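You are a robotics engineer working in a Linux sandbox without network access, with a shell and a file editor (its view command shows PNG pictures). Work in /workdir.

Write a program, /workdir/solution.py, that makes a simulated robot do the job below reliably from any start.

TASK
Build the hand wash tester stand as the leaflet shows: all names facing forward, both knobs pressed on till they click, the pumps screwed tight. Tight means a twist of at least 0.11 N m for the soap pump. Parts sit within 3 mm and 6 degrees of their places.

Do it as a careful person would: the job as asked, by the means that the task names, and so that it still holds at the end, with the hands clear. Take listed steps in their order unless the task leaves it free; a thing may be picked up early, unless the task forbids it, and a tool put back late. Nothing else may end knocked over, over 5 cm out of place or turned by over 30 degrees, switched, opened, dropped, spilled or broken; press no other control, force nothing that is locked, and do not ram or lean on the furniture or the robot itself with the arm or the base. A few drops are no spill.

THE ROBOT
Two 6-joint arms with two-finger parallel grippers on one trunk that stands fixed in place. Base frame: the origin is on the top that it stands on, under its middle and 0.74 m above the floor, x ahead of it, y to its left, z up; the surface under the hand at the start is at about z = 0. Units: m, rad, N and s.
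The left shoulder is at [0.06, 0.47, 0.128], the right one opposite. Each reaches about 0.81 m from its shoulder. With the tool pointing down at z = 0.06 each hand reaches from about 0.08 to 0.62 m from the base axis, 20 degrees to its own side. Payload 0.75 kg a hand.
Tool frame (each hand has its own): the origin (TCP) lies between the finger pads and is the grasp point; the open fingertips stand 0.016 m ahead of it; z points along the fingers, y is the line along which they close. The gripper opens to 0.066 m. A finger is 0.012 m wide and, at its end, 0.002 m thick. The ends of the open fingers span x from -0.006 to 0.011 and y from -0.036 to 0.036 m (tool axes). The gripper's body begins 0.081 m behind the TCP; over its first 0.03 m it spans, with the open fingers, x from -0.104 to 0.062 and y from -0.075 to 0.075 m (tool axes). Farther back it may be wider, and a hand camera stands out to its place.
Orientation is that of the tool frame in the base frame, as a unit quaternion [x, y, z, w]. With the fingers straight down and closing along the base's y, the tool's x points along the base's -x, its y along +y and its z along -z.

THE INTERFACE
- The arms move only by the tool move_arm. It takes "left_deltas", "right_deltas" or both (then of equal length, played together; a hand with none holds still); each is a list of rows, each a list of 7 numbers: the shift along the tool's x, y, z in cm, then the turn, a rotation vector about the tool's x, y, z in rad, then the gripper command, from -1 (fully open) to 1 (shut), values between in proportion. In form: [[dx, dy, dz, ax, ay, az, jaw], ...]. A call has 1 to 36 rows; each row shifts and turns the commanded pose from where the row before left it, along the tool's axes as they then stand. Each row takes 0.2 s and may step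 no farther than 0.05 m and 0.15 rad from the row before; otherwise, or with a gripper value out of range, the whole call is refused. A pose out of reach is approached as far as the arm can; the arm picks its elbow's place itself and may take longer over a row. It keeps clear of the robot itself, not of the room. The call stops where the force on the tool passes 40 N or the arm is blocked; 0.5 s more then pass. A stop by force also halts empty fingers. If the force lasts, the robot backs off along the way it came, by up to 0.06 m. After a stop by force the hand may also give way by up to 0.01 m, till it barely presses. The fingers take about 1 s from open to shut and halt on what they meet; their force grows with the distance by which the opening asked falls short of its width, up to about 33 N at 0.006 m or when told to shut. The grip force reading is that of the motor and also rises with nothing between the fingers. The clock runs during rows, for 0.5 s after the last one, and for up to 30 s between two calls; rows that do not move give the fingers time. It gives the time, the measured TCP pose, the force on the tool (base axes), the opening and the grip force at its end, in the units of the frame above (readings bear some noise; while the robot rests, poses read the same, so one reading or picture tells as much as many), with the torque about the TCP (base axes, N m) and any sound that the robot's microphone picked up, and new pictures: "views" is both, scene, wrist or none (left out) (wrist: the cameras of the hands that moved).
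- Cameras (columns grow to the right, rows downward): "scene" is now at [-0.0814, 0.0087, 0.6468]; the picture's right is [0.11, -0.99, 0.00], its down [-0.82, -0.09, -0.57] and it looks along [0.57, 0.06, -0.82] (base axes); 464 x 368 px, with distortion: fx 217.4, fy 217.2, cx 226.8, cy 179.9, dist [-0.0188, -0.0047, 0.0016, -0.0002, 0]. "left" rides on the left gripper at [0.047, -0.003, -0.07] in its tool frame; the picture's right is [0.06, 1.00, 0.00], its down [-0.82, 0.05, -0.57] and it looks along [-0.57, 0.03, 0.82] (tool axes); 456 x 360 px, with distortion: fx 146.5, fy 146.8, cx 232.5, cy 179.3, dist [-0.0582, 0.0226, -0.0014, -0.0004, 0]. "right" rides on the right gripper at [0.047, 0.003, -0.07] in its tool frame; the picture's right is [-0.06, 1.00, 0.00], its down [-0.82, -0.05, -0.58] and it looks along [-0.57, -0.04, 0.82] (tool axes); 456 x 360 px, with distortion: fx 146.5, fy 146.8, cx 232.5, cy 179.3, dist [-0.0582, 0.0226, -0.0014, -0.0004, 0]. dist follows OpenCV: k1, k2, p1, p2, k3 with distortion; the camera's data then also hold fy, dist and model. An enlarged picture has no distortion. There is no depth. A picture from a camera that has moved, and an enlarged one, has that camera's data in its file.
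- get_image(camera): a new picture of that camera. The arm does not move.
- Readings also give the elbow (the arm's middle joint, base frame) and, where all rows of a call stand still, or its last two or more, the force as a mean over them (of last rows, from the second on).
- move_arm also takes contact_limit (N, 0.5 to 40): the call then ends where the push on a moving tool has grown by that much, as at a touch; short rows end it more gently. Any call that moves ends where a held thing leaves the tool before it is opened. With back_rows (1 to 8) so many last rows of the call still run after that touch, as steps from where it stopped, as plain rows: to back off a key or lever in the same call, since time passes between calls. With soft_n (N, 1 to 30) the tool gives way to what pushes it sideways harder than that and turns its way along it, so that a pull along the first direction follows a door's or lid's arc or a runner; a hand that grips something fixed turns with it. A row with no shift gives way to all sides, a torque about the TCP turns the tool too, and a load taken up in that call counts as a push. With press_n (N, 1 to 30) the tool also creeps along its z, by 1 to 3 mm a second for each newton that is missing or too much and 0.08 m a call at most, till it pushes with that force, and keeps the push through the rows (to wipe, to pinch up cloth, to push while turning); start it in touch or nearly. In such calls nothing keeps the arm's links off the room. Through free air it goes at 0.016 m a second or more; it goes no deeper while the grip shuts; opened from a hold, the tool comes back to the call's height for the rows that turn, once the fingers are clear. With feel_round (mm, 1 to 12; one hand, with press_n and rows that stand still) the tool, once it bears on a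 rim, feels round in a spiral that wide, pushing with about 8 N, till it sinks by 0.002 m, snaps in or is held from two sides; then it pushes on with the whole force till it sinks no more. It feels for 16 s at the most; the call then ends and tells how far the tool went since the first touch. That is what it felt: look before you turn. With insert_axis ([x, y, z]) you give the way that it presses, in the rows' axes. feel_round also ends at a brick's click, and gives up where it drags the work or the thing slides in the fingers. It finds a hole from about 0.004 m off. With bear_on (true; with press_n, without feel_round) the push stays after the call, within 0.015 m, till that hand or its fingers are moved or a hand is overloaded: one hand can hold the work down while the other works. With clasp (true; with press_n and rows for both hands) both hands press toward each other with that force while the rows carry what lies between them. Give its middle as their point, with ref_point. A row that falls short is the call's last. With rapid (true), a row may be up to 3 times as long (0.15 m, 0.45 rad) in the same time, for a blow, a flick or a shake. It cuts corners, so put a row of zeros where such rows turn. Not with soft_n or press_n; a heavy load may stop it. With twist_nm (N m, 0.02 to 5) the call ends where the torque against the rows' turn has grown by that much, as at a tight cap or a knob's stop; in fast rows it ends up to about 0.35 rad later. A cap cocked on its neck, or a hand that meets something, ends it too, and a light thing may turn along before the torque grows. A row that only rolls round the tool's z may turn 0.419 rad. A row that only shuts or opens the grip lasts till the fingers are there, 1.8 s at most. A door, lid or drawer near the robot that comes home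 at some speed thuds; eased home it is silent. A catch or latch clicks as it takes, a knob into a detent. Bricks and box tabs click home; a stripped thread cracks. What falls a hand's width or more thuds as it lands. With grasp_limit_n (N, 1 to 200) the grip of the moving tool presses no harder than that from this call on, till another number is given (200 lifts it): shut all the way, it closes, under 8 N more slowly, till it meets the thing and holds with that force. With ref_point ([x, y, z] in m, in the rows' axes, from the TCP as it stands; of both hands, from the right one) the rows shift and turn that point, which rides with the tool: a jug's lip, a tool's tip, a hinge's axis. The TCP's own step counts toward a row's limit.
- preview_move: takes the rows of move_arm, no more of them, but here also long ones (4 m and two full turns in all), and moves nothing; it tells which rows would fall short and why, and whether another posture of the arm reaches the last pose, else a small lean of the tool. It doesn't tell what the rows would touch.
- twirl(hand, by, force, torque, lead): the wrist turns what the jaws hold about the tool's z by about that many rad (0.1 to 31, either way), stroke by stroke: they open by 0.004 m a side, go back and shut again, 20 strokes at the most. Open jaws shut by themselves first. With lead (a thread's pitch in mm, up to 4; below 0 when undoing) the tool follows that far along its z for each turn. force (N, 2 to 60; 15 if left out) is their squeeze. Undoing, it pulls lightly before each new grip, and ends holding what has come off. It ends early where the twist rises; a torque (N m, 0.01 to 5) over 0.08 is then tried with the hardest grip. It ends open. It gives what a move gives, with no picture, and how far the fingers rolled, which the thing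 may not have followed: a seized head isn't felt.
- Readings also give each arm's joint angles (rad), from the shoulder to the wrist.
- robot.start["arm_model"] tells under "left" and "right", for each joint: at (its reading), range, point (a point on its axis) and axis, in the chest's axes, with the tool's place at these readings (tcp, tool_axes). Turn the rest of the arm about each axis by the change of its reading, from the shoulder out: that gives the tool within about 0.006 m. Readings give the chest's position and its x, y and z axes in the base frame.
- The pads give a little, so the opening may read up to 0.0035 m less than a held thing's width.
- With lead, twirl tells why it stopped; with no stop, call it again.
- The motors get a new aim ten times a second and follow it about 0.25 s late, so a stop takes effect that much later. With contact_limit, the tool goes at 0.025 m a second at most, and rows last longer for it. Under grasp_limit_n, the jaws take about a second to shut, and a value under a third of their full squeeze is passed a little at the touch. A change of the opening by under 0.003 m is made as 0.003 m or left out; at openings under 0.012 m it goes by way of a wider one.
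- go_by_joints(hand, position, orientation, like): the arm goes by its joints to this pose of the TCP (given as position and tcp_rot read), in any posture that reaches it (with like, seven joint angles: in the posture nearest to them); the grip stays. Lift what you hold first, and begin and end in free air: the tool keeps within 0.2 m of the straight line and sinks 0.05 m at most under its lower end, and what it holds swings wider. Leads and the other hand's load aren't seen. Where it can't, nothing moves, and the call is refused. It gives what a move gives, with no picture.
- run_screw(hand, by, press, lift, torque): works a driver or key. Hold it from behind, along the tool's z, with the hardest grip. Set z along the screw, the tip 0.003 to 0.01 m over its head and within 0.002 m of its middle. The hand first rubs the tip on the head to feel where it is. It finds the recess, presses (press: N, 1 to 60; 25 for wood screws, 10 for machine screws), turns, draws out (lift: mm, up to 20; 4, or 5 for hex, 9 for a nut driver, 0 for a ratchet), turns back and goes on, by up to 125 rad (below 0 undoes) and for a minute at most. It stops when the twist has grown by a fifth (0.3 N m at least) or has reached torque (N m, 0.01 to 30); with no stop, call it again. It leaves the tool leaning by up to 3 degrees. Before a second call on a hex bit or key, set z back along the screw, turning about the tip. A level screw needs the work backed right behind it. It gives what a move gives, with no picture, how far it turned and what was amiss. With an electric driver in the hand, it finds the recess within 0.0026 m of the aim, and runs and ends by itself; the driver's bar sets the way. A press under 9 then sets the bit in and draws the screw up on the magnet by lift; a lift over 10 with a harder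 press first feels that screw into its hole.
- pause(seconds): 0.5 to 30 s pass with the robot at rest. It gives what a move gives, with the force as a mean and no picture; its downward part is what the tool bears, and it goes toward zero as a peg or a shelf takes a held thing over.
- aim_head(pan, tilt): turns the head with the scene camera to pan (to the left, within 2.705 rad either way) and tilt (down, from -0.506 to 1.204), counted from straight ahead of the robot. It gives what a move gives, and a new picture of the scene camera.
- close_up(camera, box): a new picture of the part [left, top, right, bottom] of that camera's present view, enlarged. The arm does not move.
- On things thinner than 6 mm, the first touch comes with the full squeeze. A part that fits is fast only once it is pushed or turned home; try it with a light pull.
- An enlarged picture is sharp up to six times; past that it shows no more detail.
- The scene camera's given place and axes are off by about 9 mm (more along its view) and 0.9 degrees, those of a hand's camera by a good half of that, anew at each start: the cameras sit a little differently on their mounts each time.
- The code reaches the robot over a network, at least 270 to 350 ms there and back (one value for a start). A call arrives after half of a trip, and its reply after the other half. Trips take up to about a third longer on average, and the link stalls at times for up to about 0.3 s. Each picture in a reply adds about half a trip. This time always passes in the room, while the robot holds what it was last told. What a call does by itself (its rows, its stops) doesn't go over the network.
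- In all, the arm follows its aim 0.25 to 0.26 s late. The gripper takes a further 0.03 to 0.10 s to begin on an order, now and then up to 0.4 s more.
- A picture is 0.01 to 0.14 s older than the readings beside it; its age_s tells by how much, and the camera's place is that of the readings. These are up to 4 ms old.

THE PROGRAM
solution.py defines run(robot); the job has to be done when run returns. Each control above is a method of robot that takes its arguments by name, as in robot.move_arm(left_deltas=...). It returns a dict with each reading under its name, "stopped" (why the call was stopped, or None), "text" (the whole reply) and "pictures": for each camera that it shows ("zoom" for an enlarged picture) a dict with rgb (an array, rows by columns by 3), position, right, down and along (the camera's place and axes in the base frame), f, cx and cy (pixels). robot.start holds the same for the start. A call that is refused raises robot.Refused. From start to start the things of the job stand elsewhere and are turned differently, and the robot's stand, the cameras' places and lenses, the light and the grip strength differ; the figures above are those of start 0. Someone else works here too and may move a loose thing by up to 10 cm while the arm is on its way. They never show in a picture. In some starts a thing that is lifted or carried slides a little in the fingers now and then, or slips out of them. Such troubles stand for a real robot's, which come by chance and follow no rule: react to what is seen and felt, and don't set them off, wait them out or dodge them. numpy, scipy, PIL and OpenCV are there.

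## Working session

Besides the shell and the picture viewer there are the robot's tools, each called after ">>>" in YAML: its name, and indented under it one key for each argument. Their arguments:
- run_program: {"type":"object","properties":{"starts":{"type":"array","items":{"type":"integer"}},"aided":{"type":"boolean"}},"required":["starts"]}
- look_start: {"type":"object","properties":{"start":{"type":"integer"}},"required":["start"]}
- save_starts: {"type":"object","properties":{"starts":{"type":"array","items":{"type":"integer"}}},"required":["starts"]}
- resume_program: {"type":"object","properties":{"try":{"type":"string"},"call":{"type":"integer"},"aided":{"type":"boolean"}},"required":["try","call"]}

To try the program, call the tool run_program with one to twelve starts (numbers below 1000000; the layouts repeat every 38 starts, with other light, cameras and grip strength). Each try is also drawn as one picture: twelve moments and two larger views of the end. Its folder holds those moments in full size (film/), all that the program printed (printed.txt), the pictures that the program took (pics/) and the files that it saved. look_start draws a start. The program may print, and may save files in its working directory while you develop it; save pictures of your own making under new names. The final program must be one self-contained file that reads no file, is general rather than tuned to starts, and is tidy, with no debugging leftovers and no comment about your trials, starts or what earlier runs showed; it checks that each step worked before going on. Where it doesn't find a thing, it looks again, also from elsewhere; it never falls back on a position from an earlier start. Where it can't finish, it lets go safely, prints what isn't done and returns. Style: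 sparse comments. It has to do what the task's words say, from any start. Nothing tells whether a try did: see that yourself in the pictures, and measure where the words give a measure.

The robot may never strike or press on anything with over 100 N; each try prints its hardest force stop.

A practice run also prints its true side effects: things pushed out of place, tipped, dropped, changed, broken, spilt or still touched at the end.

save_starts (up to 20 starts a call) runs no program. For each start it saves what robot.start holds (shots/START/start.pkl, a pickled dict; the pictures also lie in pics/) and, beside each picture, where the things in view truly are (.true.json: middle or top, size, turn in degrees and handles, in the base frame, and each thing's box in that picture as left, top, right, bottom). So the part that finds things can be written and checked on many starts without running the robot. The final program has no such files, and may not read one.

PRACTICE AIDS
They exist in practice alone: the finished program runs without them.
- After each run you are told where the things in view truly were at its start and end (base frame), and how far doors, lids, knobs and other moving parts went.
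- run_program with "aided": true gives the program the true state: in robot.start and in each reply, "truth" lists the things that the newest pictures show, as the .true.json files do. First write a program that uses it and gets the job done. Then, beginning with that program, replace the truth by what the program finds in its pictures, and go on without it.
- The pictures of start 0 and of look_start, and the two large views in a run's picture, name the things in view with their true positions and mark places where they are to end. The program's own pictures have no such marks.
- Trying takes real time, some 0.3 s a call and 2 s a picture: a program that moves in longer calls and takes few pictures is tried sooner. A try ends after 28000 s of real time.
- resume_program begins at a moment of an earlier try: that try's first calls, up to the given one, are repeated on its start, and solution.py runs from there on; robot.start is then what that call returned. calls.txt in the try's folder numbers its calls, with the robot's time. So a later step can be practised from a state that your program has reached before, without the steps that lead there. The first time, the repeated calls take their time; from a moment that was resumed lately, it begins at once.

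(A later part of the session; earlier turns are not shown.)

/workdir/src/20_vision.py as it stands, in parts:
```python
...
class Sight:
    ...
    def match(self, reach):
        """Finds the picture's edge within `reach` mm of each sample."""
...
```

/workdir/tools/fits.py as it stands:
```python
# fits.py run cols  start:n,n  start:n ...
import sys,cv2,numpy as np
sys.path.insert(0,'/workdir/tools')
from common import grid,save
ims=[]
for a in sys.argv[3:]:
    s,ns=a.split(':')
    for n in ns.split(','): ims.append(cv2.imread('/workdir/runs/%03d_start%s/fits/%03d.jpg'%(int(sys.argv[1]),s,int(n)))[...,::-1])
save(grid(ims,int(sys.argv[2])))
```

```bash
cd /workdir; cat src/85_screwing.py src/90_job.py exp/debug.py tools/mk.sh tools/dbg.sh tools/sub.py tools/cp.py
```

```text
# ---------------------------------------------------------------- screwing pumps on

THREAD, THREAD_LEAD, PITCH, COLLAR = 4 * np.pi, 8 * DEG, 0.004 / (2 * np.pi), 0.022


def nozzle_angle(pump):
    """How far the nozzle of a pump on the stand is turned from the front, anticlockwise."""
    return wrap(heading(pump.seat[:3, 0]) + (pump.nozzle or 0))


def advance(room, pump, angle, threaded):
    """Books a clockwise turn of a pump on the stand."""
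    pump.wound = max(pump.wound + angle * threaded, 0)
    height = THREAD_TOP * MM - min(pump.wound, THREAD) * PITCH
    pump.seat = shift((*pump.seat[:2, 3], height)) @ spin(Z, nozzle_angle(pump) - angle)
    pump.pose, pump.nozzle = room.base.pose @ pump.seat, 0


def see_pump(room, arm, pump):
    """Looks down on a pump on its bottle: where its nozzle points, and whether it sits straight."""
    look_at_stand(room, arm)
    advance(room, pump, 0, False)
    view, screens = arm.shoot(carry(pump.pose, cage(26, 26, 0, 42, 0, 2)[:, :3])), room.screens(pump)
    tipping = 1 if pump.wound > 5 else 8
    body = fit_from_many(Sight(view, PUMP.shape, "white", Guess(pump.pose, (1.5, 1.5, 3, tipping, tipping, 0)), screens=screens))
    find_nozzle(pump, body)
    whole = Sight(view, pump_shape(0), "white", Guess(body.thing.pose @ spin(Z, pump.nozzle or 0), (1, 1, 1, 1, 1, 8)), screens=screens)
    fit([whole], (2, 1.2, 0.8))
    error, pump.nozzle = offset(pump.pose, whole.thing.pose, pump.pose[:3, 3]), 0
    note("pump", body.share, whole.share, error / U6, show=[whole])
    if whole.share < 0.45:
        raise Lost(pump) if pump.failures % 2 and not pump.wound else Failed("the pump isn't seen on its bottle")
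    pump.crooked = between(whole.thing.pose[:3, 2], Z) > 6 * DEG
    advance(room, pump, -error[5], pump.wound > 0)


def over_collar(room, arm, pump, backward):
    """Where to grip the collar: beside the nozzle, and so that the wrist has the longest stroke."""
    angles = heading(pump.pose[:3, 1]) + (pump.nozzle or 0) + np.add.outer([0, np.pi], np.linspace(-0.3, 0.3, 13)).ravel()
    tools, q = from_above(room, arm, pump, COLLAR, angles, 0.042)
    if not len(tools):
        raise Failed("no hand reaches over that pump")
    return tools[np.argmax(q[:, 5]) if backward else np.argmin(q[:, 5])]


def stroke_left(arm):
    return JOINT_HIGH[5] - 0.02 + arm.zero[5] - arm.q[5]


def roll(room, arm, pump, angle, pace, twist):
    """Turns the gripped collar along its thread. True if that ends because the twist has grown by so much."""
    start = arm.q[5]
    angle = np.clip(angle, JOINT_LOW[5] + arm.zero[5] - start, stroke_left(arm))
    reply = arm.press(3, int(abs(angle) / pace) + 3, angle, twist_nm=twist, ref_point=PADS.tolist())
    advance(room, pump, arm.q[5] - start, True)
    note("rolled", arm.q[5] - start, pump.wound, (carry(arm.pose, PADS) - pump.pose[:3, 3] - COLLAR * Z) / MM, arm.reading("torque")[2])
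    if arm.opening < 0.026:
        raise Failed("the fingers came off the pump")
    return "torque" in (reply["stopped"] or "")


def turn_back(room, arm, pump, angle):
    """Lifts the gripped pump just off its thread and turns it anticlockwise, as far as the wrist can."""
    start, angle = arm.pose, min(angle, arm.q[5] - arm.zero[5] - JOINT_LOW[5])
    parts = int(angle / 1.8) + 1
    for _ in range(parts):
        here = shift(carry(start, PADS) - carry(arm.pose, PADS)) @ arm.pose
        for lift in np.arange(2, 9) * MM:
            if (arm.pose - start)[2, 3] < 0.0018:
                arm.glide(shift(lift * Z) @ here)
        arm.send(arm.aim @ shift(PADS) @ spin(Z, np.linspace(0, -angle / parts, 14)[1:]) @ shift(-PADS), twist_nm=0.16)
        advance(room, pump, -angle / parts, False)
        note("turned", angle, (carry(arm.pose, PADS) - carry(start, PADS)) / MM)
    arm.press(4, 8)


def wind(room, arm, pump):
    """One stroke with the collar gripped: fast while the thread runs free, slowly at its end. True if it is tight."""
    early = pump.wound < THREAD - 0.45 and roll(room, arm, pump, THREAD - 0.3 - pump.wound, 0.12, 0.16)
    if stroke_left(arm) < 0.9 or not (roll(room, arm, pump, 1.2, 0.037, 0.16) and roll(room, arm, pump, 0.3, 0.037, 0.16)):
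        return False
    if early and pump.wound < 0.4 * THREAD:
        roll(room, arm, pump, -pump.wound, 0.08, 0.14)
        pump.wound, pump.crooked = 0, True
        raise Failed("the pump jams on its thread")
    return True


def screw(room, pump):
    """Screws a pump tight, with a new grip for each stroke. It starts facing forward, so it ends that way too."""
    arm, above, tight, lead = nearest_arm(room, pump, COLLAR), shift(0.05 * Z), False, 0
    arm.jaw = OPEN
    visit(room, arm, above @ over_collar(room, arm, pump, not pump.wound))
    for stroke in range(11):
        see_pump(room, arm, pump)
        if tight:
            pump.done = True
            return
        askew = abs(nozzle_angle(pump) - lead) > 5 * DEG + lead / 2
        backward = not pump.wound and (askew or pump.crooked) and stroke < 4
        tool = over_collar(room, arm, pump, backward)
        room.travel(arm, above @ tool, 0.008)
        reach_in(arm, tool, 0.042, 0.045)
        arm.grip(0, grasp_limit_n=200 if backward else 14 + 4 * max(stroke - 6, 0))
        note("collar", arm.opening * 1000, (arm.pose - tool)[:3, 3] / MM, nozzle_angle(pump), pump.wound)
        if not 0.026 < arm.opening < 0.033:
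            raise Failed("the fingers missed the pump's collar")
        if backward:
            lead = THREAD_LEAD
            turn_back(room, arm, pump, askew * ((lead - nozzle_angle(pump)) % (2 * np.pi)))
        else:
            tight = wind(room, arm, pump)
        let_go(arm, 0.05)
    raise Failed("the pump doesn't get tight")


# ---------------------------------------------------------------- the job

def get_ready(room):
    room.park()
    room.head.wide = View(room.link.call("aim_head", pan=0, tilt=1.0)["pictures"]["scene"])
    find_leaflet(room)
    find_base(room)
    if not calibrate(room, room.base):
        raise Failed("the hands' pictures of the base don't agree")
    find_leaflet(room)
    room.ready = True


def next_thing(room):
    """In the leaflet's order; within a step, far places first, and things that gave trouble last."""
    for kind in (BOTTLE, TILE, BAR, KNOB, PUMP):
        things = [thing for thing in room.all(kind) if not thing.done]
        if things:
            def rank(thing):
                far = carry(room.base.pose, thing.seat[:3, 3])[1] if kind.sides and room.base.pose is not None else 0
                return thing.failures + thing.detours - 3 * thing.placed, far
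            return room.bearer.held if room.bearer else min(things, key=rank)


def work_on(room, thing):
    if room.bearer:
        check_base(room)
    else:
        refresh(room, thing)
    checkpoint(room)  # note(
    if not thing.placed:
        bring(room, thing)
    elif thing.kind is BAR:
        thing.done = True
    else:
        {KNOB: press_home, PUMP: screw}.get(thing.kind, check_name)(room, thing)


def recover(room):
    """Frees the hands after a failed step. A thing that is still held stays in the hand."""
    for arm in room.arms:
        with suppress(Failed):
            arm.take_over()
            if arm.held:
                arm.grip(0)
                check_hold(arm)
        for _ in range(4 if arm.held else 2):
            with suppress(Failed):
                if arm.pose[2, 3] < 0.2:
                    if not arm.held and arm.jaw < arm.opening - 0.002:
                        arm.grip(arm.opening + NARROW)
                    arm.glide(shift(0.025 * Z) @ arm.pose if arm.held else arm.pose @ shift(-0.03 * Z))


def leave(room):
    """Puts down what is still held and takes the hands away."""
    arm = room.bearer
    if arm:
        with suppress(Failed):
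            room.park(arm)
            arm.glide(shift(-way_out(arm.held.kind, arm.origin @ arm.grasp)) @ arm.origin, step=0.005, contact_limit=18)
        with suppress(Failed):
            let_go(arm, 0.06)
    for arm in room.arms:
        with suppress(Failed):
            room.park(arm)


def carry_out(room):
    while thing := next_thing(room) if room.ready else room.base:
        if thing.failures + thing.detours > 8:
            return
        try:
            work_on(room, thing) if room.ready else get_ready(room)
        except Failed as failure:
            print(f"{thing.name}: {failure}")
            note("FAILED", thing.name, str(failure))
            thing.failures += 1
            recover(room)


def run(robot):
    room = Room(robot)
    for arm in room.arms:
        arm.take_over()
    carry_out(room)
    leave(room)
    undone = [thing.name for thing in room.things if thing.kind in (BOTTLE, TILE, BAR, KNOB, PUMP) and not thing.done]
    print("Not done: " + ", ".join(undone) if undone else "The stand is built.")
    finale(room)  # note(
import pickle, time, os
np.set_printoptions(precision=2,suppress=True,linewidth=220)
U6=np.array([MM]*3+[DEG]*3)
LOG=[]; _out=open('debug.txt','w'); _now=[0,0]; TRUTH={}; _n=[0]; _t0=time.time()
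def note(*a,show=None):
    tag=''
    if show:
        _n[0]+=1; tag='#%d'%_n[0]; im=(np.clip(show[0].view.rgb/2,0,1)**0.7*255).astype(np.uint8)
        for si in show:
            if not len(getattr(si,'points',[])): continue
            uv=si.pixels(si.points); good=getattr(si,'good',[])
            if len(good)!=len(uv): good=np.ones(len(uv),bool)
            for p,g in zip(uv,good): cv2.circle(im,tuple(int(x) for x in np.clip(p*16,-1e5,1e5)),9,(0,255,0) if g else (255,0,0),-1,cv2.LINE_AA,4)
        cv2.putText(im,tag+' '+' '.join(x for x in a if isinstance(x,str)),(2,12),0,.45,(255,255,0))
        os.makedirs('fits',exist_ok=True); si=show[0]; v=si.view
        if hasattr(v,'raw'): pickle.dump(dict(a=a,raw=dict(v.raw,rgb=cv2.imencode('.png',v.raw['rgb'])[1]),pose=v.pose,tool=getattr(v,'tool',None),fingers=[(x.corners,p) for x,p in v.fingers],tone=si.tone_name,guess=si.thing.__dict__,screens=[(x.corners,p) for x,p in si.screens],truth=TRUTH.get('now')),open('fits/%03d.pkl'%_n[0],'wb'))
        cv2.imwrite('fits/%03d.jpg'%_n[0],im[...,::-1],[1,93])
    print('[%d %.0fs]'%tuple(_now)+tag,*[round(float(x),3) if isinstance(x,(float,np.floating)) else x for x in a],file=_out,flush=True)
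_call=Link.call
def _logged(self,name,**k):
    _now[0]+=1
    r=_call(self,name,**k); _now[1]=self.state['time_s']
    if 'truth' in r: TRUTH['now']=r['truth']; TRUTH.setdefault('all',{}).update({(t['name'],*t['centre']):t for t in r['truth']})
    extra=[l for l in r['text'].split('\n') if not l.startswith(('left_','right_','chest','head pan','time_s','left joints allow','right joints allow')) and 'times; it has' not in l and l.strip()]
    if extra and name not in('get_image','go_by_joints','aim_head'): note('   >>',name,{a:b for a,b in k.items() if 'deltas' not in a and a!='insert_axis'},' | '.join(extra).replace('; the commanded pose is now the measured one','.').replace('it sank and bears again, or is held from two sides','SANK').replace(' tool went since the first touch',''))
    return r
Link.call=_logged
def frozen(x):
    if isinstance(x,View): return dict(x.__dict__,rgb=x.rgb.astype(np.float16),fingers=[(s.corners,p) for s,p in x.fingers],maps={},raw=None)
    return type(x)(frozen(y) for y in x) if isinstance(x,(list,tuple)) else x
def dump(room):
    pickle.dump(dict(log=frozen(LOG),truth=list(TRUTH.get('all',{}).values()),things=[(t.name,t.pose,t.evidence) for t in room.things]),open('log.pkl','wb'))
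    note('real time',time.time()-_t0,'cpu',time.process_time())
_AK=('zero','mount','nominal_mount','aim','jaw','bias','grasp','wide','origin')
def checkpoint(room):
    th=[{k:v for k,v in t.__dict__.items() if k!='kind'} for t in room.things]
    arms=[dict({k:frozen(getattr(a,k)) for k in _AK},held=room.things.index(a.held) if a.held else None) for a in room.arms]
    pickle.dump((th,arms,room.head.error,frozen(room.head.wide)),open('cp_%d.pkl'%_now[0],'wb')); note('CHECKPOINT',_now[0])
def thawed(d):
    v=View.__new__(View); v.__dict__.update(d); v.rgb=v.rgb.astype(np.float32); v.fingers=[(Solid(c),p) for c,p in d['fingers']]; v.maps={}; return v
def restore(robot,run,call):
    th,arms,err,wide=pickle.load(open('/workdir/runs/%s/cp_%d.pkl'%(run,call),'rb'))
    class R: start=pickle.load(open('/workdir/shots/4/start.pkl','rb'))
    room=Room(R); room.link.robot=robot; room.link.state=robot.start; _now[0]=call
    room.link.call('pause',seconds=.5); room.unseen=[]; room.ready=True
    for t,d in zip(room.things,th): t.__dict__.update(d)
    for a,d in zip(room.arms,arms): a.__dict__.update(d); a.wide=thawed(d['wide']); a.held=None if d['held'] is None else room.things[d['held']]
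    room.head.error,room.head.wide=err,thawed(wide)
    return room
def pump_truth(room,t):
    if 'now' not in TRUTH: return ''
    r=room.link.call('get_image',camera='scene')
    x=min([x for x in r['truth'] if 'pump' in x['name']],key=lambda x:norm(np.array(x['centre'])-t.middle)); return x['centre'],x['yaw'],x['tilt']
def finale(room):
    checkpoint(room)
    if room.base.pose is not None:
        v=room.head.shoot(carry(room.base.pose,cage(160,55,0,140,0,2)[:,:3]),0); cv2.imwrite('end.png',v.raw['rgb'][...,::-1])
    note('END real',time.time()-_t0,'cpu',time.process_time())
#!/bin/sh
# mk.sh eN [run call]
cd /workdir; (cat src/*.py exp/debug.py; echo "RUN,CALL='$2',${3:-0}"; cat exp/$1.py) > solution.py; python -m py_compile solution.py
#!/bin/sh
# dbg.sh run_start [from-call] [to-call]
awk -v a=${2:-0} -v b=${3:-99999} '{n=substr($1,2)+0} n>=a && n<=b' /workdir/runs/$1/debug.txt | sed -E 's/(base.*\]) \[.*\]$/\1/; s/ +/ /g; s/\[ /[/g; s/([0-9]\.[0-9])[0-9]([] ])/\1\2/g; s/^\[([0-9]+) [0-9]+s\]/\1/' | cut -c1-220
def sub(f,a,b):
    f='/workdir/'+f if '/' in f else __import__('glob').glob('/workdir/src/%s*.py'%f)[0]
    s=open(f).read(); assert s.count(a)==1,(f,s.count(a),a); open(f,'w').write(s.replace(a,b))
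def redef(f,name,new):
    import re
    f=__import__('glob').glob('/workdir/src/%s*.py'%f)[0]; s=open(f).read()
    m=re.search(r'^def %s\(.*?(?=^\S|\Z)'%name,s,re.S|re.M); assert m,name
    open(f,'w').write(s[:m.start()]+(new.strip('\n')+'\n\n\n' if new else '')+s[m.end():])
# offline: room from a checkpoint, views from pics
exec(open('/workdir/tools/dev.py').read())
import os,json; os.makedirs('/tmp/w',exist_ok=True); os.chdir('/tmp/w'); exec(open('/workdir/exp/debug.py').read())
class Dummy:
    start=pickle.load(open('/workdir/shots/4/start.pkl','rb')); Refused=KeyError
    def pause(**k): return Dummy.start
def room_at(run,call): return restore(Dummy,run,call)
def pic(run,name):
    f='/workdir/runs/%s/pics/%s'%(run,name); d=json.load(open(f+'.json')); d['rgb']=cv2.imread(f+'.png')[...,::-1]; return View(d)
def logged(run,n,shape):
    d=pickle.load(open('/workdir/runs/%s/fits/%03d.pkl'%(run,n),'rb')); v=View(dict(d['raw'],rgb=cv2.imdecode(d['raw']['rgb'],1))); v.pose=d['pose']; v.tool=d['tool']; v.fingers=[(Solid(c),p) for c,p in d['fingers']]
    g=Guess(np.eye(4)); g.__dict__.update(d['guess']); s=Sight(v,shape,d['tone'],g,screens=[(Solid(c),p) for c,p in d['screens']]); s.truth=d['truth']; s.a=d['a']; return s
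```

```bash
cd /workdir; diff -rq src /tmp/src_026; cat src/50_calibration.py; cat exp/full.py exp/res.py tools/plan_test.py; cat /tmp/s.py /tmp/p.py; cat tools/ds.py
```

```text
Files src/10_shapes.py and /tmp/src_026/10_shapes.py differ
Files src/20_vision.py and /tmp/src_026/20_vision.py differ
# ---------------------------------------------------------------- calibration

def whitener(covariance, floor):
    return np.linalg.cholesky(inv(covariance + np.diag(np.repeat(floor, 3) ** 2))).T


def finger_sights(view, opening, mount):
    view.fingers = []
    return [Sight(view, shape, "black", Guess(shift(side * opening / 2 * Y)), mount) for side, shape in FINGERS.items()]


def find_mount(arm, views):
    """Where the camera sits on the hand, from the open fingers in its pictures."""
    mount = Guess(arm.nominal_mount, (6, 6, 6, 0.5, 0.5, 0.5))
    sights = [sight for view in views for sight in finger_sights(view, arm.opening, mount)]
    best, width = np.zeros((1, 6)), 1.2
    rng = np.random.default_rng(0)
    for blur in (6, 4, 2.5, 1.5):
        tries = best[rng.integers(len(best), size=500)] + rng.normal(0, width, (500, 6)) * [1, 1, 1, 0, 0, 0]
        score = sum(s.contrast(s.varied(s.points, mount, tries), blur) for s in sights[:6] if s.choose())
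        best, width = tries[np.argsort(-score)[:6]], width * 0.4
        mount.u = best[0]
    fit(sights)
    return mount


def viewpoints(target, distances, count, tilt=1.1, seed=0):
    """Random tool poses whose camera has the target in clear view, beside the fingers."""
    rng = np.random.default_rng(seed)
    lean, roll = rng.uniform(-np.pi, np.pi, (2, count))
    poses = spin(Z, lean) @ spin(Y, np.pi - rng.uniform(0, tilt, count)) @ spin(Z, roll)
    ahead = np.outer(rng.uniform(*distances, count), unit(np.array([-0.12, 0, 1]))) + [0.047, 0, -0.07]
    return shift(target) @ poses @ shift(-ahead)


def calibration_poses(room, arm, target, count):
    poses = viewpoints(target, (0.22, 0.42), 4000)
    q = arm.solve(poses)
    q = q[(arm.leeway(q) > 0.2) & (poses[:, 2, 3] > 0.19) & (np.abs(q[:, 3]) < 1.6)]
    q = q[room.transit_gap(arm, q) > 0.04]
    chosen = [arm.q]
    for _ in range(count):
        apart = norm((q[:, None] - np.array(chosen)) * [2, 2, 1.5, 1, 1.5, 0.5], axis=2).min(1)
        chosen.append(q[np.argmax(apart)])
    return arm.tool(np.array(sorted(chosen[1:], key=lambda q: q[3] + q[5])))


def adjust(room, base, records, mounts):
    """Solves for the joints' zeros, the cameras' places and the base's pose. Returns each record's misfit."""
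    per_arm = np.concatenate([np.array([1, 1, 1, 3, 3, 5]) * DEG, np.repeat([6 * MM, 0.5 * DEG], 3)])
    spread = np.concatenate([per_arm, per_arm, np.array([6, 6, 10]) * MM, np.full(3, 0.7 * DEG),
                             np.array([20, 20, 0.2]) * MM, np.array([0.05, 0.05, 3]) * DEG])
    start = base.pose

    def apply(u):
        x = (u * spread).reshape(-1, 6)
        for arm, zero, twist in zip(room.arms, x[0:4:2], x[1:4:2]):
            arm.zero, arm.mount = zero, nudge(arm.nominal_mount, twist, arm.nominal_mount[:3, 3])
        room.head.error = nudge(np.eye(4), x[4], np.zeros(3))
        base.pose = nudge(start, x[5], start[:3, 3])

    def misfits(u):
        apply(u)
        rows = [weight @ offset(seen.pose, then @ inv(base.pose) @ camera.locate(view).pose, seen.pivot)
                for camera, view, then, seen, weight in records]
        rows += [whitener(seen.covariance, (0.4 * MM, 0.1 * DEG)) @ offset(seen.pose, arm.mount, seen.pivot)
                 for arm, seen in mounts.items()]
        return np.concatenate(rows + [u])

    result = least_squares(misfits, least_squares(misfits, np.zeros(36), max_nfev=6).x, loss="soft_l1", f_scale=2, max_nfev=12)
    return norm(misfits(result.x)[:6 * len(records)].reshape(-1, 6), axis=1)


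def base_record(room, base, camera, view, spread):
    """Measures a camera's pose against the base."""
    rough = Guess(view.pose, spread)
    sight = Sight(view, base.shape, "wood", Guess(base.pose), rough, room.screens(base))
    sight.seek(rough, 6, 3000)
    fit([sight], (5, 3))
    sight.camera = seen = Guess(rough.pose, (30, 30, 30, 10, 10, 10), base.pose[:3, 3])
    fit([sight])
    if sight.share < 0.75 or sight.count < 80:
        return []
    return [(camera, view, base.pose, seen, whitener(0.2 * seen.covariance, (0.25 * MM, 0.08 * DEG)))]


def calibrate(room, base):
    """Looks at the base from many sides and fits the arms' errors. False if the pictures don't agree."""
    corners = carry(base.pose, base.shape.corners)
    records, mounts = base_record(room, base, room.head, room.head.shoot(corners), (3, 3, 3, 0.2, 0.2, 0.2)), {}
    for arm in room.arms:
        views, nominal = [], []
        for pose in calibration_poses(room, arm, base.pose[:3, 3], 9):
            room.travel(arm, pose, 0.035)
            views.append(arm.shoot())
            nominal.append(offset(arm.nominal_mount, inv(arm.read_pose()) @ views[-1].given, np.zeros(3)))
        room.park(arm)
        arm.nominal_mount = nudge(arm.nominal_mount, np.mean(nominal, 0), np.zeros(3))
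        mounts[arm] = find_mount(arm, views)
        arm.mount = mounts[arm].pose
        for view in views:
            records += base_record(room, base, arm, arm.locate(view), (10, 10, 10, 3, 3, 4))
    good = [record for record, misfit in zip(records, adjust(room, base, records, mounts)) if misfit < 7]
    if min(sum(record[0] is arm for record in good) for arm in room.arms) < 7:
        return False
    misfit = adjust(room, base, good, mounts)
    note("calibrated", len(records), misfit.round(1), [(a.zero / DEG, offset(a.nominal_mount, a.mount, a.mount[:3, 3]) / U6) for a in room.arms])
    return True


def run(robot):
    room=restore(robot,RUN,CALL)
    if RUN<'021':
        for t in room.things: t.done=t.done or t.placed and t.kind is not PUMP
    carry_out(room); leave(room); finale(room)
exec(open('/workdir/tools/cp.py').read())
def from_truth(st):
    room=Room(Dummy); room.unseen=[]
    d=json.load(open('/workdir/shots/%d/pics/000_scene.true.json'%st)); d=d if isinstance(d,list) else d['things']
    for t in room.things:
        c=[x for x in d if x['name'].split()[-1]==t.name.split()[-1] and (t.tone not in COLOURS or t.tone in x['name']) and x['centre'][1]>-.46]
        if t.kind is LEAFLET: t.pose=shift(.52*X); continue
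        if t.kind is BAR_REST: continue
        if t.kind is HOLDER:
            v=View(pickle.load(open('/workdir/shots/%d/start.pkl'%st,'rb'))['pictures']['scene'])
            o=[o for o in candidates(room,[v],t) if -.4<o[1][1,3]<-.15]
            if o: t.pose=max(o,key=lambda o:o[0])[1]; print('holder',t.pose[:2,3],end=' ')
            continue
        if not c: print('(no %s)'%t.name,end=' '); continue
        x=c[0]; d.remove(x); yaw=x['yaw']*DEG
        if t.kind is PUMP and x['centre'][2]>.04: t.pose=shift((*x['centre'][:2],HOLDER_TOP*MM)); t.crooked=True; t.nozzle=yaw; continue
        if t.kind is PUMP: yaw+=45*DEG; t.nozzle=np.pi/2
        t.pose=shift((*x['centre'][:2],0))@spin(Z,yaw)@t.rest; t.evidence[0]=2
    return room
if __name__=='__main__':
 for st in map(int,sys.argv[1:]):
  print(st,end=': '); room=from_truth(st); t0=time.time()
  for kind in (BOTTLE,TILE,BAR,KNOB,PUMP):
   for i in range(16):
    todo=[t for t in room.all(kind) if not t.placed and t.pose is not None and t.failures<2]
    if not todo: break
    t=min(todo,key=lambda t:(t.failures,-norm(t.middle-carry(room.base.pose,t.seat[:3,3])) if kind.sides else 0))
    try: arm,g,seat_,pose=plan(room,t,feasible(room,t,t.pose[None]))
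    except Failed as f: print('FAIL',t.name,t.middle,end=' | '); t.failures+=1; continue
    if pose is None: pose=room.base.pose@seat_; t.seat=seat_; t.placed=True
    else: print('DETOUR',t.name,end=' | '); pass
    m=[merits(room,arm,t,p[None],g[None])[0,0] for p in (t.pose,pose)]
    if min(m)<-3.5: print(t.name,np.round(m,1),end=' | ')
    t.pose=pose; t.crooked=False
    if t.placed and kind is PUMP: t.nozzle=0; t.seat=shift(t.seat[:3,3]-.008*Z); t.pose=room.base.pose@t.seat
  print('LEFT',[t.name for t in room.things[4:] if not t.placed],'%.0fs'%(time.time()-t0),flush=True)
exec(open('/workdir/tools/cp.py').read())
import re
def first_cp(run): return sorted(int(re.findall(r'cp_(\d+)',f)[0]) for f in glob.glob('/workdir/runs/%s/cp_*'%run))[0]
ims=[]
for st in (0,1,2,7,9,14):
    run='023_start%d'%st; room=room_at(run,first_cp(run))
    zs=sorted(os.path.basename(f)[:-4] for f in glob.glob('/workdir/runs/%s/pics/*_zoom.png'%run))
    zs=[z for z in zs if int(z[:3])>30][:6]; vs=[room.head.locate(pic(run,z)) for z in zs]
    sc=sorted(os.path.basename(f)[:-4] for f in glob.glob('/workdir/runs/%s/pics/*_scene.png'%run))[4]
    def shoot(points=None,margin=0):
        if points is None: return room.head.locate(pic(run,sc))
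        return max(vs,key=lambda v:v.inside(v.project(points)).sum())
    room.head.shoot=shoot
    note=lambda *a,show=None: print('  ',*a) if a[0] in('leaflet','measure') or st==0 else None
    find_leaflet(room)
    extra=Thing(PUMP); room.things.append(extra)
    for t in room.all(PUMP): t.pose=None
    for t in room.all(PUMP): spot(room,t,room.head,vs)
    print(st,[None if t.pose is None else (t.pose[:3,3]*1000).round().tolist() for t in room.all(PUMP)])
exec(open('/workdir/tools/cp.py').read())
import re
def why(run,sel):
  cps=sorted(int(re.findall(r'cp_(\d+)',f)[0]) for f in glob.glob('/workdir/runs/%s/cp_*'%run))
  room=room_at(run,cps[-2]); t=[t for t in room.things if t.name==sel and not t.placed][0]
  print('=====',run)
  for o in room.things[:3]+[t]: print(o.name,o.pose[:3,3]*1000,o.pose[:3,2],round(heading(o.pose[:3,0])/DEG),o.nozzle,o.crooked)
  g=usable(t,t.kind.grasps); 
  tools=t.pose@inv(g); ok=(abs(tools[:,2,1])<.75)&(tools[:,2,2]<0.05); w=t.kind.width(g)[ok]; tools=tools[ok]; h=t.kind.hold(g)[ok,2]
  for arm in room.arms:
    q=arm.solve(tools); lee=arm.leeway(q); lee2=arm.leeway(arm.solve(tools@shift(-t.kind.standoff*Z))); lee3=arm.leeway(arm.solve(shift(way_out(t.kind,t.pose))@tools))
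    b=np.array([arm.balls(a,x+.008) for a,x in zip(q,w)])*[1,1,1,1.15]
    gaps={o.name:clearance(b,[(s,o.pose) for s in o.shape.solids],.012,False) for o in room.things if o.pose is not None and o is not t}
    gaps['floor']=clearance(b,[],.012)
    G=np.array(list(gaps.values())); 
    for k in np.argsort(-G.min(0)-.05*np.minimum(lee,.1))[:4]:
      if lee[k]>-.1: print(arm.name,h[k],tools[k][:3,2],tools[k][:3,0],'lee %.2f %.2f %.2f'%(lee[k],lee2[k],lee3[k]),{n:round(float(v[k])*1000,1) for n,v in gaps.items() if v[k]<.008})
  return room,t
why('026_start19','pink bottle'); why('026_start16','pump'); why('026_start6','pump')
# offline evaluation of logged fits: python tools/ds.py
exec(open('/workdir/tools/cp.py').read())
import re
def entries(pattern,runs='02[3-9]'):
    for f in sorted(glob.glob('/workdir/runs/%s_start*/debug.txt'%runs)):
        for l in open(f):
            m=re.match(r'\[\d+ \d+s\]#(\d+) '+pattern,l)
            if m: yield f.split('/')[3],int(m.group(1))
def is_true(s,word,mid,tol=.022):
    c=carry(s.thing.pose,mid); return any(word in t['name'] and norm(np.array(t['centre'])-c)<tol for t in s.truth)
def show(v): return ' '.join('%d'%(100*x) for x in np.percentile(v,[0,2,10,25,50,75,90,98,100]))+' n=%d'%len(v)
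def regrade(s,tries=1):
    g=s.thing; s.thing=Guess(g.pose,(0,)*6,g.pivot); s.thing.spread=g.spread
    s=fit_from_many(s,tries); return s,s.share*min(s.cover/.5,s.count/20,1)
def pumps():
    T,F=[],[]
    for run,n in entries('measure pump [01]'):
        s=logged(run,n,PUMP.shape); t=is_true(s,'pump',PUMP.middle)
        if t and s.a[2]<.5: continue
        s,q=regrade(s,1 if t else 4); (T if t else F).append((round(float(q),2),run[1:3]+'/'+run[9:],n))
    print('true',show([x[0] for x in T]),sorted(T)[:8]); print('false',show([x[0] for x in F]),sorted(F)[-8:])
```

```bash
cd /workdir
python - <<'E'
import re,glob,numpy as np,collections
d=collections.defaultdict(list)
for f in glob.glob('runs/026_*/debug.txt'):
    for l in open(f):
        m=re.match(r'\[\d+ \d+s\]#(\d+) (measure|held|seated) (?:pink |green |yellow |purple )?([a-z ]+) ([\d.]+)',l)
        if m: d[m.group(2),m.group(3)].append(float(m.group(4)))
for k,v in sorted(d.items()): print(k,np.percentile(v,[0,2,10,25,50,75,100]).round(2),len(v))
E
grep -h "left the tool\|slid\|slip" runs/02[36]_*/debug.txt | cut -c1-200 | head -20; grep -n "left the tool" -B8 -A8 runs/026_start7/debug.txt | cut -c1-170
```

```text
('held', 'bar') [0.75 0.77 0.82 0.85 0.93 0.96 0.99] 37
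('held', 'bottle') [0.56 0.57 0.67 0.75 0.9  0.96 1.  ] 101
('held', 'knob') [0.32 0.34 0.51 0.87 0.97 1.   1.  ] 45
('held', 'pump') [0.06 0.13 0.26 0.64 0.73 0.81 0.91] 89
('held', 'tile') [0.43 0.44 0.46 0.79 1.   1.   1.  ] 91
('measure', 'bar') [0.67 0.77 0.97 0.98 0.98 1.   1.  ] 18
('measure', 'bottle') [0.18 0.72 0.84 0.89 0.97 0.99 1.  ] 145
('measure', 'knob') [0.   0.   0.2  0.64 1.   1.   1.  ] 46
('measure', 'pump') [0.19 0.34 0.44 0.5  0.63 0.81 1.  ] 171
('measure', 'pump holder') [0.85 0.85 0.86 0.89 0.92 0.96 1.  ] 8
('measure', 'tile') [0.66 0.83 0.91 0.95 1.   1.   1.  ] 112
('seated', 'bar') [0.88 0.89 0.92 0.95 0.95 0.99 1.  ] 7
('seated', 'bottle') [0.82 0.86 0.91 0.95 0.96 1.   1.  ] 31
('seated', 'tile') [0.86 0.86 0.9  0.92 0.97 1.   1.  ] 28
[321 808s] FAILED knob the knob has slid in the fingers
[332 834s] FAILED knob the knob has slid in the fingers
[363 904s] FAILED knob the knob has slid in the fingers
[377 940s] FAILED knob the knob has slid in the fingers
[559 1586s]    >> move_arm {} stops so far: 1, the hardest at 40 N | stopped in row 36 (right hand): the held thing left the tool.
[559 1586s] FAILED pump stopped in row 36 (right hand): the held thing left the tool; the commanded pose is now the measured one
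[686 1984s]    >> move_arm {} stops so far: 1, the hardest at 40 N | stopped in row 15 (right hand): the held thing left the tool.
[686 1984s] FAILED pump stopped in row 15 (right hand): the held thing left the tool; the commanded pose is now the measured one
[731 2143s]    >> move_arm {} stops so far: 1, the hardest at 40 N | stopped in row 13 (left hand): the held thing left the tool.
[731 2143s] FAILED pump stopped in row 13 (left hand): the held thing left the tool; the commanded pose is now the measured one
[242 630s] FAILED green tile the green tile has slid in the fingers
[253 649s] FAILED green tile the green tile has slid in the fingers
[213 582s] FAILED green tile the green tile has slid in the fingers
[301 796s] FAILED bar the bar has slid in the fingers
[594 1556s]    >> move_arm {} stopped in row 7 (right hand): the held thing left the tool.
[594 1556s] FAILED pump stopped in row 7 (right hand): the held thing left the tool; the commanded pose is now the measured one
[692 1834s] FAILED pump the pump has slid in the fingers
473-[584 1529s]#220 measure pump 0.76 1.0 [-0.19  3.57  0.1   0.33  1.11 -0.61]
474-[587 1540s]#221 base 0.806 387 [ 0.05  0.13  0.06 -0.04  0.02 -0.01] [0.64 0.32 0.96 0.32 0.35 0.27]
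475-[588 1540s]#222 measure pump 0.777 1.0 [ 0.13  0.34 -0.04 -0.94 -0.24 -0.45]
476-[588 1540s] CHECKPOINT 588
477-[588 1540s] take pump right [ 0.28 -0.43  0.02] [-0.49 -0.12 -0.86]
478-[590 1546s]#223 measure pump 0.879 1.0 [ 0.01  0.15  0.31 -0.18 -0.26 -0.04]
479-[592 1552s] at grasp [ 0.92 -0.08  0.09  0.15  0.   -0.23]
480-[593 1554s] gripped pump 29.0 24.2
481:[594 1556s]    >> move_arm {} stopped in row 7 (right hand): the held thing left the tool.
482:[594 1556s] FAILED pump stopped in row 7 (right hand): the held thing left the tool; the commanded pose is now the measured one
483-[601 1567s]#224 base 0.81 389 [ 0.05 -0.03  0.01 -0.01  0.01  0.  ] [0.64 0.32 0.95 0.32 0.35 0.27]
484-[607 1567s] spot pump [(0.55, 0.77), (0.43, 0.52), (0.42, 0.76), (0.42, 0.36), (0.41, 0.41), (0.41, 0.29), (0.4, 0.19), (0.4, 0.44)]
485-[608 1567s]#225 measure pump 0.787 1.0 [ 0.02  0.23  0.3  -0.92 -0.9   0.42]
486-[608 1567s] CHECKPOINT 608
487-[608 1567s] take pump left [ 0.15 -0.06  0.02] [-0.34 -0.56 -0.76]
488-[610 1610s]#226 measure pump 0.78 1.0 [-0.65 -1.11 -0.91 -1.86 -0.9  -0.21]
489-[612 1617s] at grasp [-1.48  0.7   0.29 -0.41  0.11 -0.14]
490-[613 1619s] gripped pump 28.7 24.3
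```

```bash
cd /workdir; grep -h "held pump 0\.[0-5]" runs/026_*/debug.txt /dev/null -H | cut -c1-140; grep -H "held tile\|held [a-z]* tile 0\.[0-6]\|held knob 0\.[0-6]" runs/026_*/debug.txt | cut -c1-140 | head -30; python tools/fits.py 026 3 2:188,190,193 0:193 7:253,254
```

```text
runs/026_start0/debug.txt:[503 1379s]#193 held pump 0.175 17 [-0.11  0.01 -0.04  0.01 -0.    0.02]
runs/026_start0/debug.txt:[508 1404s]#195 held pump 0.154 16 [ 0.29  0.07  0.1  -0.   -0.01 -0.  ]
runs/026_start0/debug.txt:[510 1409s]#197 held pump 0.2 18 [-0.08 -0.05  0.16 -0.    0.   -0.02]
runs/026_start0/debug.txt:[515 1434s]#199 held pump 0.268 26 [-1.03 -0.46 -0.21  0.02  0.02  0.04]
runs/026_start0/debug.txt:[517 1440s]#201 held pump 0.308 28 [ 0.42 -0.15  0.03 -0.   -0.01 -0.  ]
runs/026_start0/debug.txt:[534 1496s]#204 held pump 0.284 29 [ 0.13  0.2   0.26 -0.01  0.01 -0.02]
runs/026_start0/debug.txt:[536 1502s]#206 held pump 0.239 21 [ 0.07 -0.03  0.02 -0.    0.01 -0.01]
runs/026_start0/debug.txt:[541 1527s]#208 held pump 0.242 24 [ 0.1  -0.1   0.06 -0.    0.   -0.02]
runs/026_start0/debug.txt:[543 1532s]#210 held pump 0.256 22 [-0.04 -0.33 -0.07 -0.    0.01 -0.01]
runs/026_start0/debug.txt:[548 1557s]#212 held pump 0.221 21 [ 0.23 -0.13  0.09 -0.   -0.    0.  ]
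runs/026_start0/debug.txt:[550 1563s]#214 held pump 0.31 27 [-0.16 -0.65 -0.25  0.   -0.01  0.  ]
runs/026_start0/debug.txt:[984 3311s]#318 held pump 0.056 1 [-0.01 -0.06 -0.02  0.    0.   -0.01]
runs/026_start0/debug.txt:[986 3320s]#319 held pump 0.056 1 [-0.02 -0.05 -0.02  0.    0.   -0.01]
runs/026_start11/debug.txt:[368 982s]#159 held pump 0.551 86 [-0.51 -0.31  0.2   0.05 -0.04 -0.15]
runs/026_start11/debug.txt:[442 1192s]#177 held pump 0.593 86 [-0.07 -0.35 -0.1  -0.01 -0.01  0.04]
runs/026_start2/debug.txt:[486 1214s]#190 held pump 0.324 45 [ 0.6  -0.44  0.26  0.01  0.01 -0.04]
runs/026_start2/debug.txt:[488 1221s]#191 held pump 0.288 40 [ 0.41  0.17  0.29  0.01  0.01 -0.05]
runs/026_start2/debug.txt:[490 1226s]#193 held pump 0.253 23 [ 0.13 -0.15  0.16  0.   -0.   -0.01]
runs/026_start7/debug.txt:[490 1267s]#198 held pump 0.45 67 [ 0.38  0.6   0.63 -0.06  0.03  0.2 ]
runs/026_start7/debug.txt:[576 1510s]#218 held pump 0.456 57 [ 0.17  0.39  0.18  0.    0.06 -0.07]
runs/026_start7/debug.txt:[617 1628s]#228 held pump 0.59 46 [-0.37  0.14  0.29 -0.01  0.04  0.08]
runs/026_start0/debug.txt:[208 586s]#92 held green tile 0.435 20 [ 0.14 -0.    0.09  0.01 -0.   -0.01]
runs/026_start0/debug.txt:[210 589s]#94 held green tile 0.435 20 [ 0.12 -0.    0.08  0.01 -0.   -0.01]
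runs/026_start0/debug.txt:[232 640s]#104 held yellow tile 0.435 20 [ 0.08 -0.    0.05  0.01 -0.   -0.01]
runs/026_start0/debug.txt:[234 642s]#106 held yellow tile 0.435 20 [ 0.06 -0.    0.04  0.01 -0.   -0.01]
runs/026_start11/debug.txt:[282 773s]#125 held purple tile 0.455 20 [ 0.05  0.    0.04 -0.01  0.    0.01]
runs/026_start11/debug.txt:[284 776s]#127 held purple tile 0.455 20 [ 0.06  0.    0.04 -0.01 -0.    0.01]
runs/026_start16/debug.txt:[203 570s]#88 held purple tile 0.468 22 [ 0.08  0.01  0.01  0.01 -0.   -0.02]
runs/026_start16/debug.txt:[205 573s]#90 held purple tile 0.426 20 [ 0.04 -0.    0.05  0.01  0.   -0.01]
runs/026_start16/debug.txt:[271 712s]#122 held pink tile 0.652 30 [ 0.1  -0.09  0.05  0.02 -0.   -0.03]
runs/026_start16/debug.txt:[273 715s]#124 held pink tile 0.5 23 [-0.07  0.07  0.04  0.02 -0.   -0.03]
runs/026_start2/debug.txt:[242 630s]#103 held green tile 0.682 30 [ -1.44   0.     1.07   0.04 -18.55  -0.07]
runs/026_start2/debug.txt:[284 717s]#115 held yellow tile 0.489 22 [-0.07  0.03 -0.08 -0.02  0.    0.03]
runs/026_start2/debug.txt:[286 720s]#117 held yellow tile 0.444 20 [-0.07 -0.   -0.06 -0.02  0.    0.03]
runs/026_start2/debug.txt:[311 778s]#129 held pink tile 0.51 26 [-0.02  0.03 -0.04  0.01  0.01 -0.02]
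runs/026_start3/debug.txt:[234 583s]#100 held green tile 0.488 21 [ 0.08  0.01  0.05  0.01  0.   -0.02]
runs/026_start3/debug.txt:[236 586s]#102 held green tile 0.465 20 [ 0.09 -0.    0.07  0.01  0.   -0.01]
runs/026_start3/debug.txt:[256 630s]#111 held yellow tile 0.457 21 [ 0.11  0.01  0.06  0.02  0.   -0.03]
runs/026_start3/debug.txt:[258 633s]#113 held yellow tile 0.435 20 [ 0.09 -0.    0.06  0.02 -0.   -0.02]
runs/026_start3/debug.txt:[355 863s]#156 held knob 0.541 20 [ 0.22  0.01  0.12 -0.    0.01  0.  ]
runs/026_start3/debug.txt:[357 870s]#157 held knob 0.486 18 [ 0.28  0.03  0.19 -0.    0.01  0.  ]
runs/026_start3/debug.txt:[359 873s]#159 held knob 0.486 18 [ 0.3   0.03  0.2  -0.    0.01  0.  ]
runs/026_start3/debug.txt:[419 992s]#170 held knob 0.366 15 [-0.27 -0.1  -0.07  0.   -0.   -0.  ]
runs/026_start3/debug.txt:[421 996s]#171 held knob 0.341 14 [-0.07 -0.02 -0.03  0.   -0.   -0.  ]
runs/026_start3/debug.txt:[423 999s]#173 held knob 0.317 13 [-0.05  0.07 -0.05  0.    0.   -0.  ]
runs/026_start6/debug.txt:[213 582s]#95 held green tile 0.651 28 [ -1.01   0.     1.03   0.1  -11.71  -0.17]
runs/026_start6/debug.txt:[224 612s]#98 held green tile 0.674 29 [-0.02 -0.01  0.01  0.01  0.   -0.02]
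runs/026_start6/debug.txt:[226 615s]#100 held green tile 0.605 26 [-0.01 -0.    0.03 -0.   -0.    0.01]
runs/026_start6/debug.txt:[334 862s]#152 held knob 0.645 20 [-0.16  0.01  0.16  0.01  0.   -0.  ]
runs/026_start7/debug.txt:[248 665s]#110 held yellow tile 0.568 25 [ 0.13  0.04  0.11  0.03  0.   -0.05]
runs/026_start7/debug.txt:[250 668s]#112 held yellow tile 0.455 20 [ 0.02 -0.    0.01  0.03 -0.   -0.05]
```

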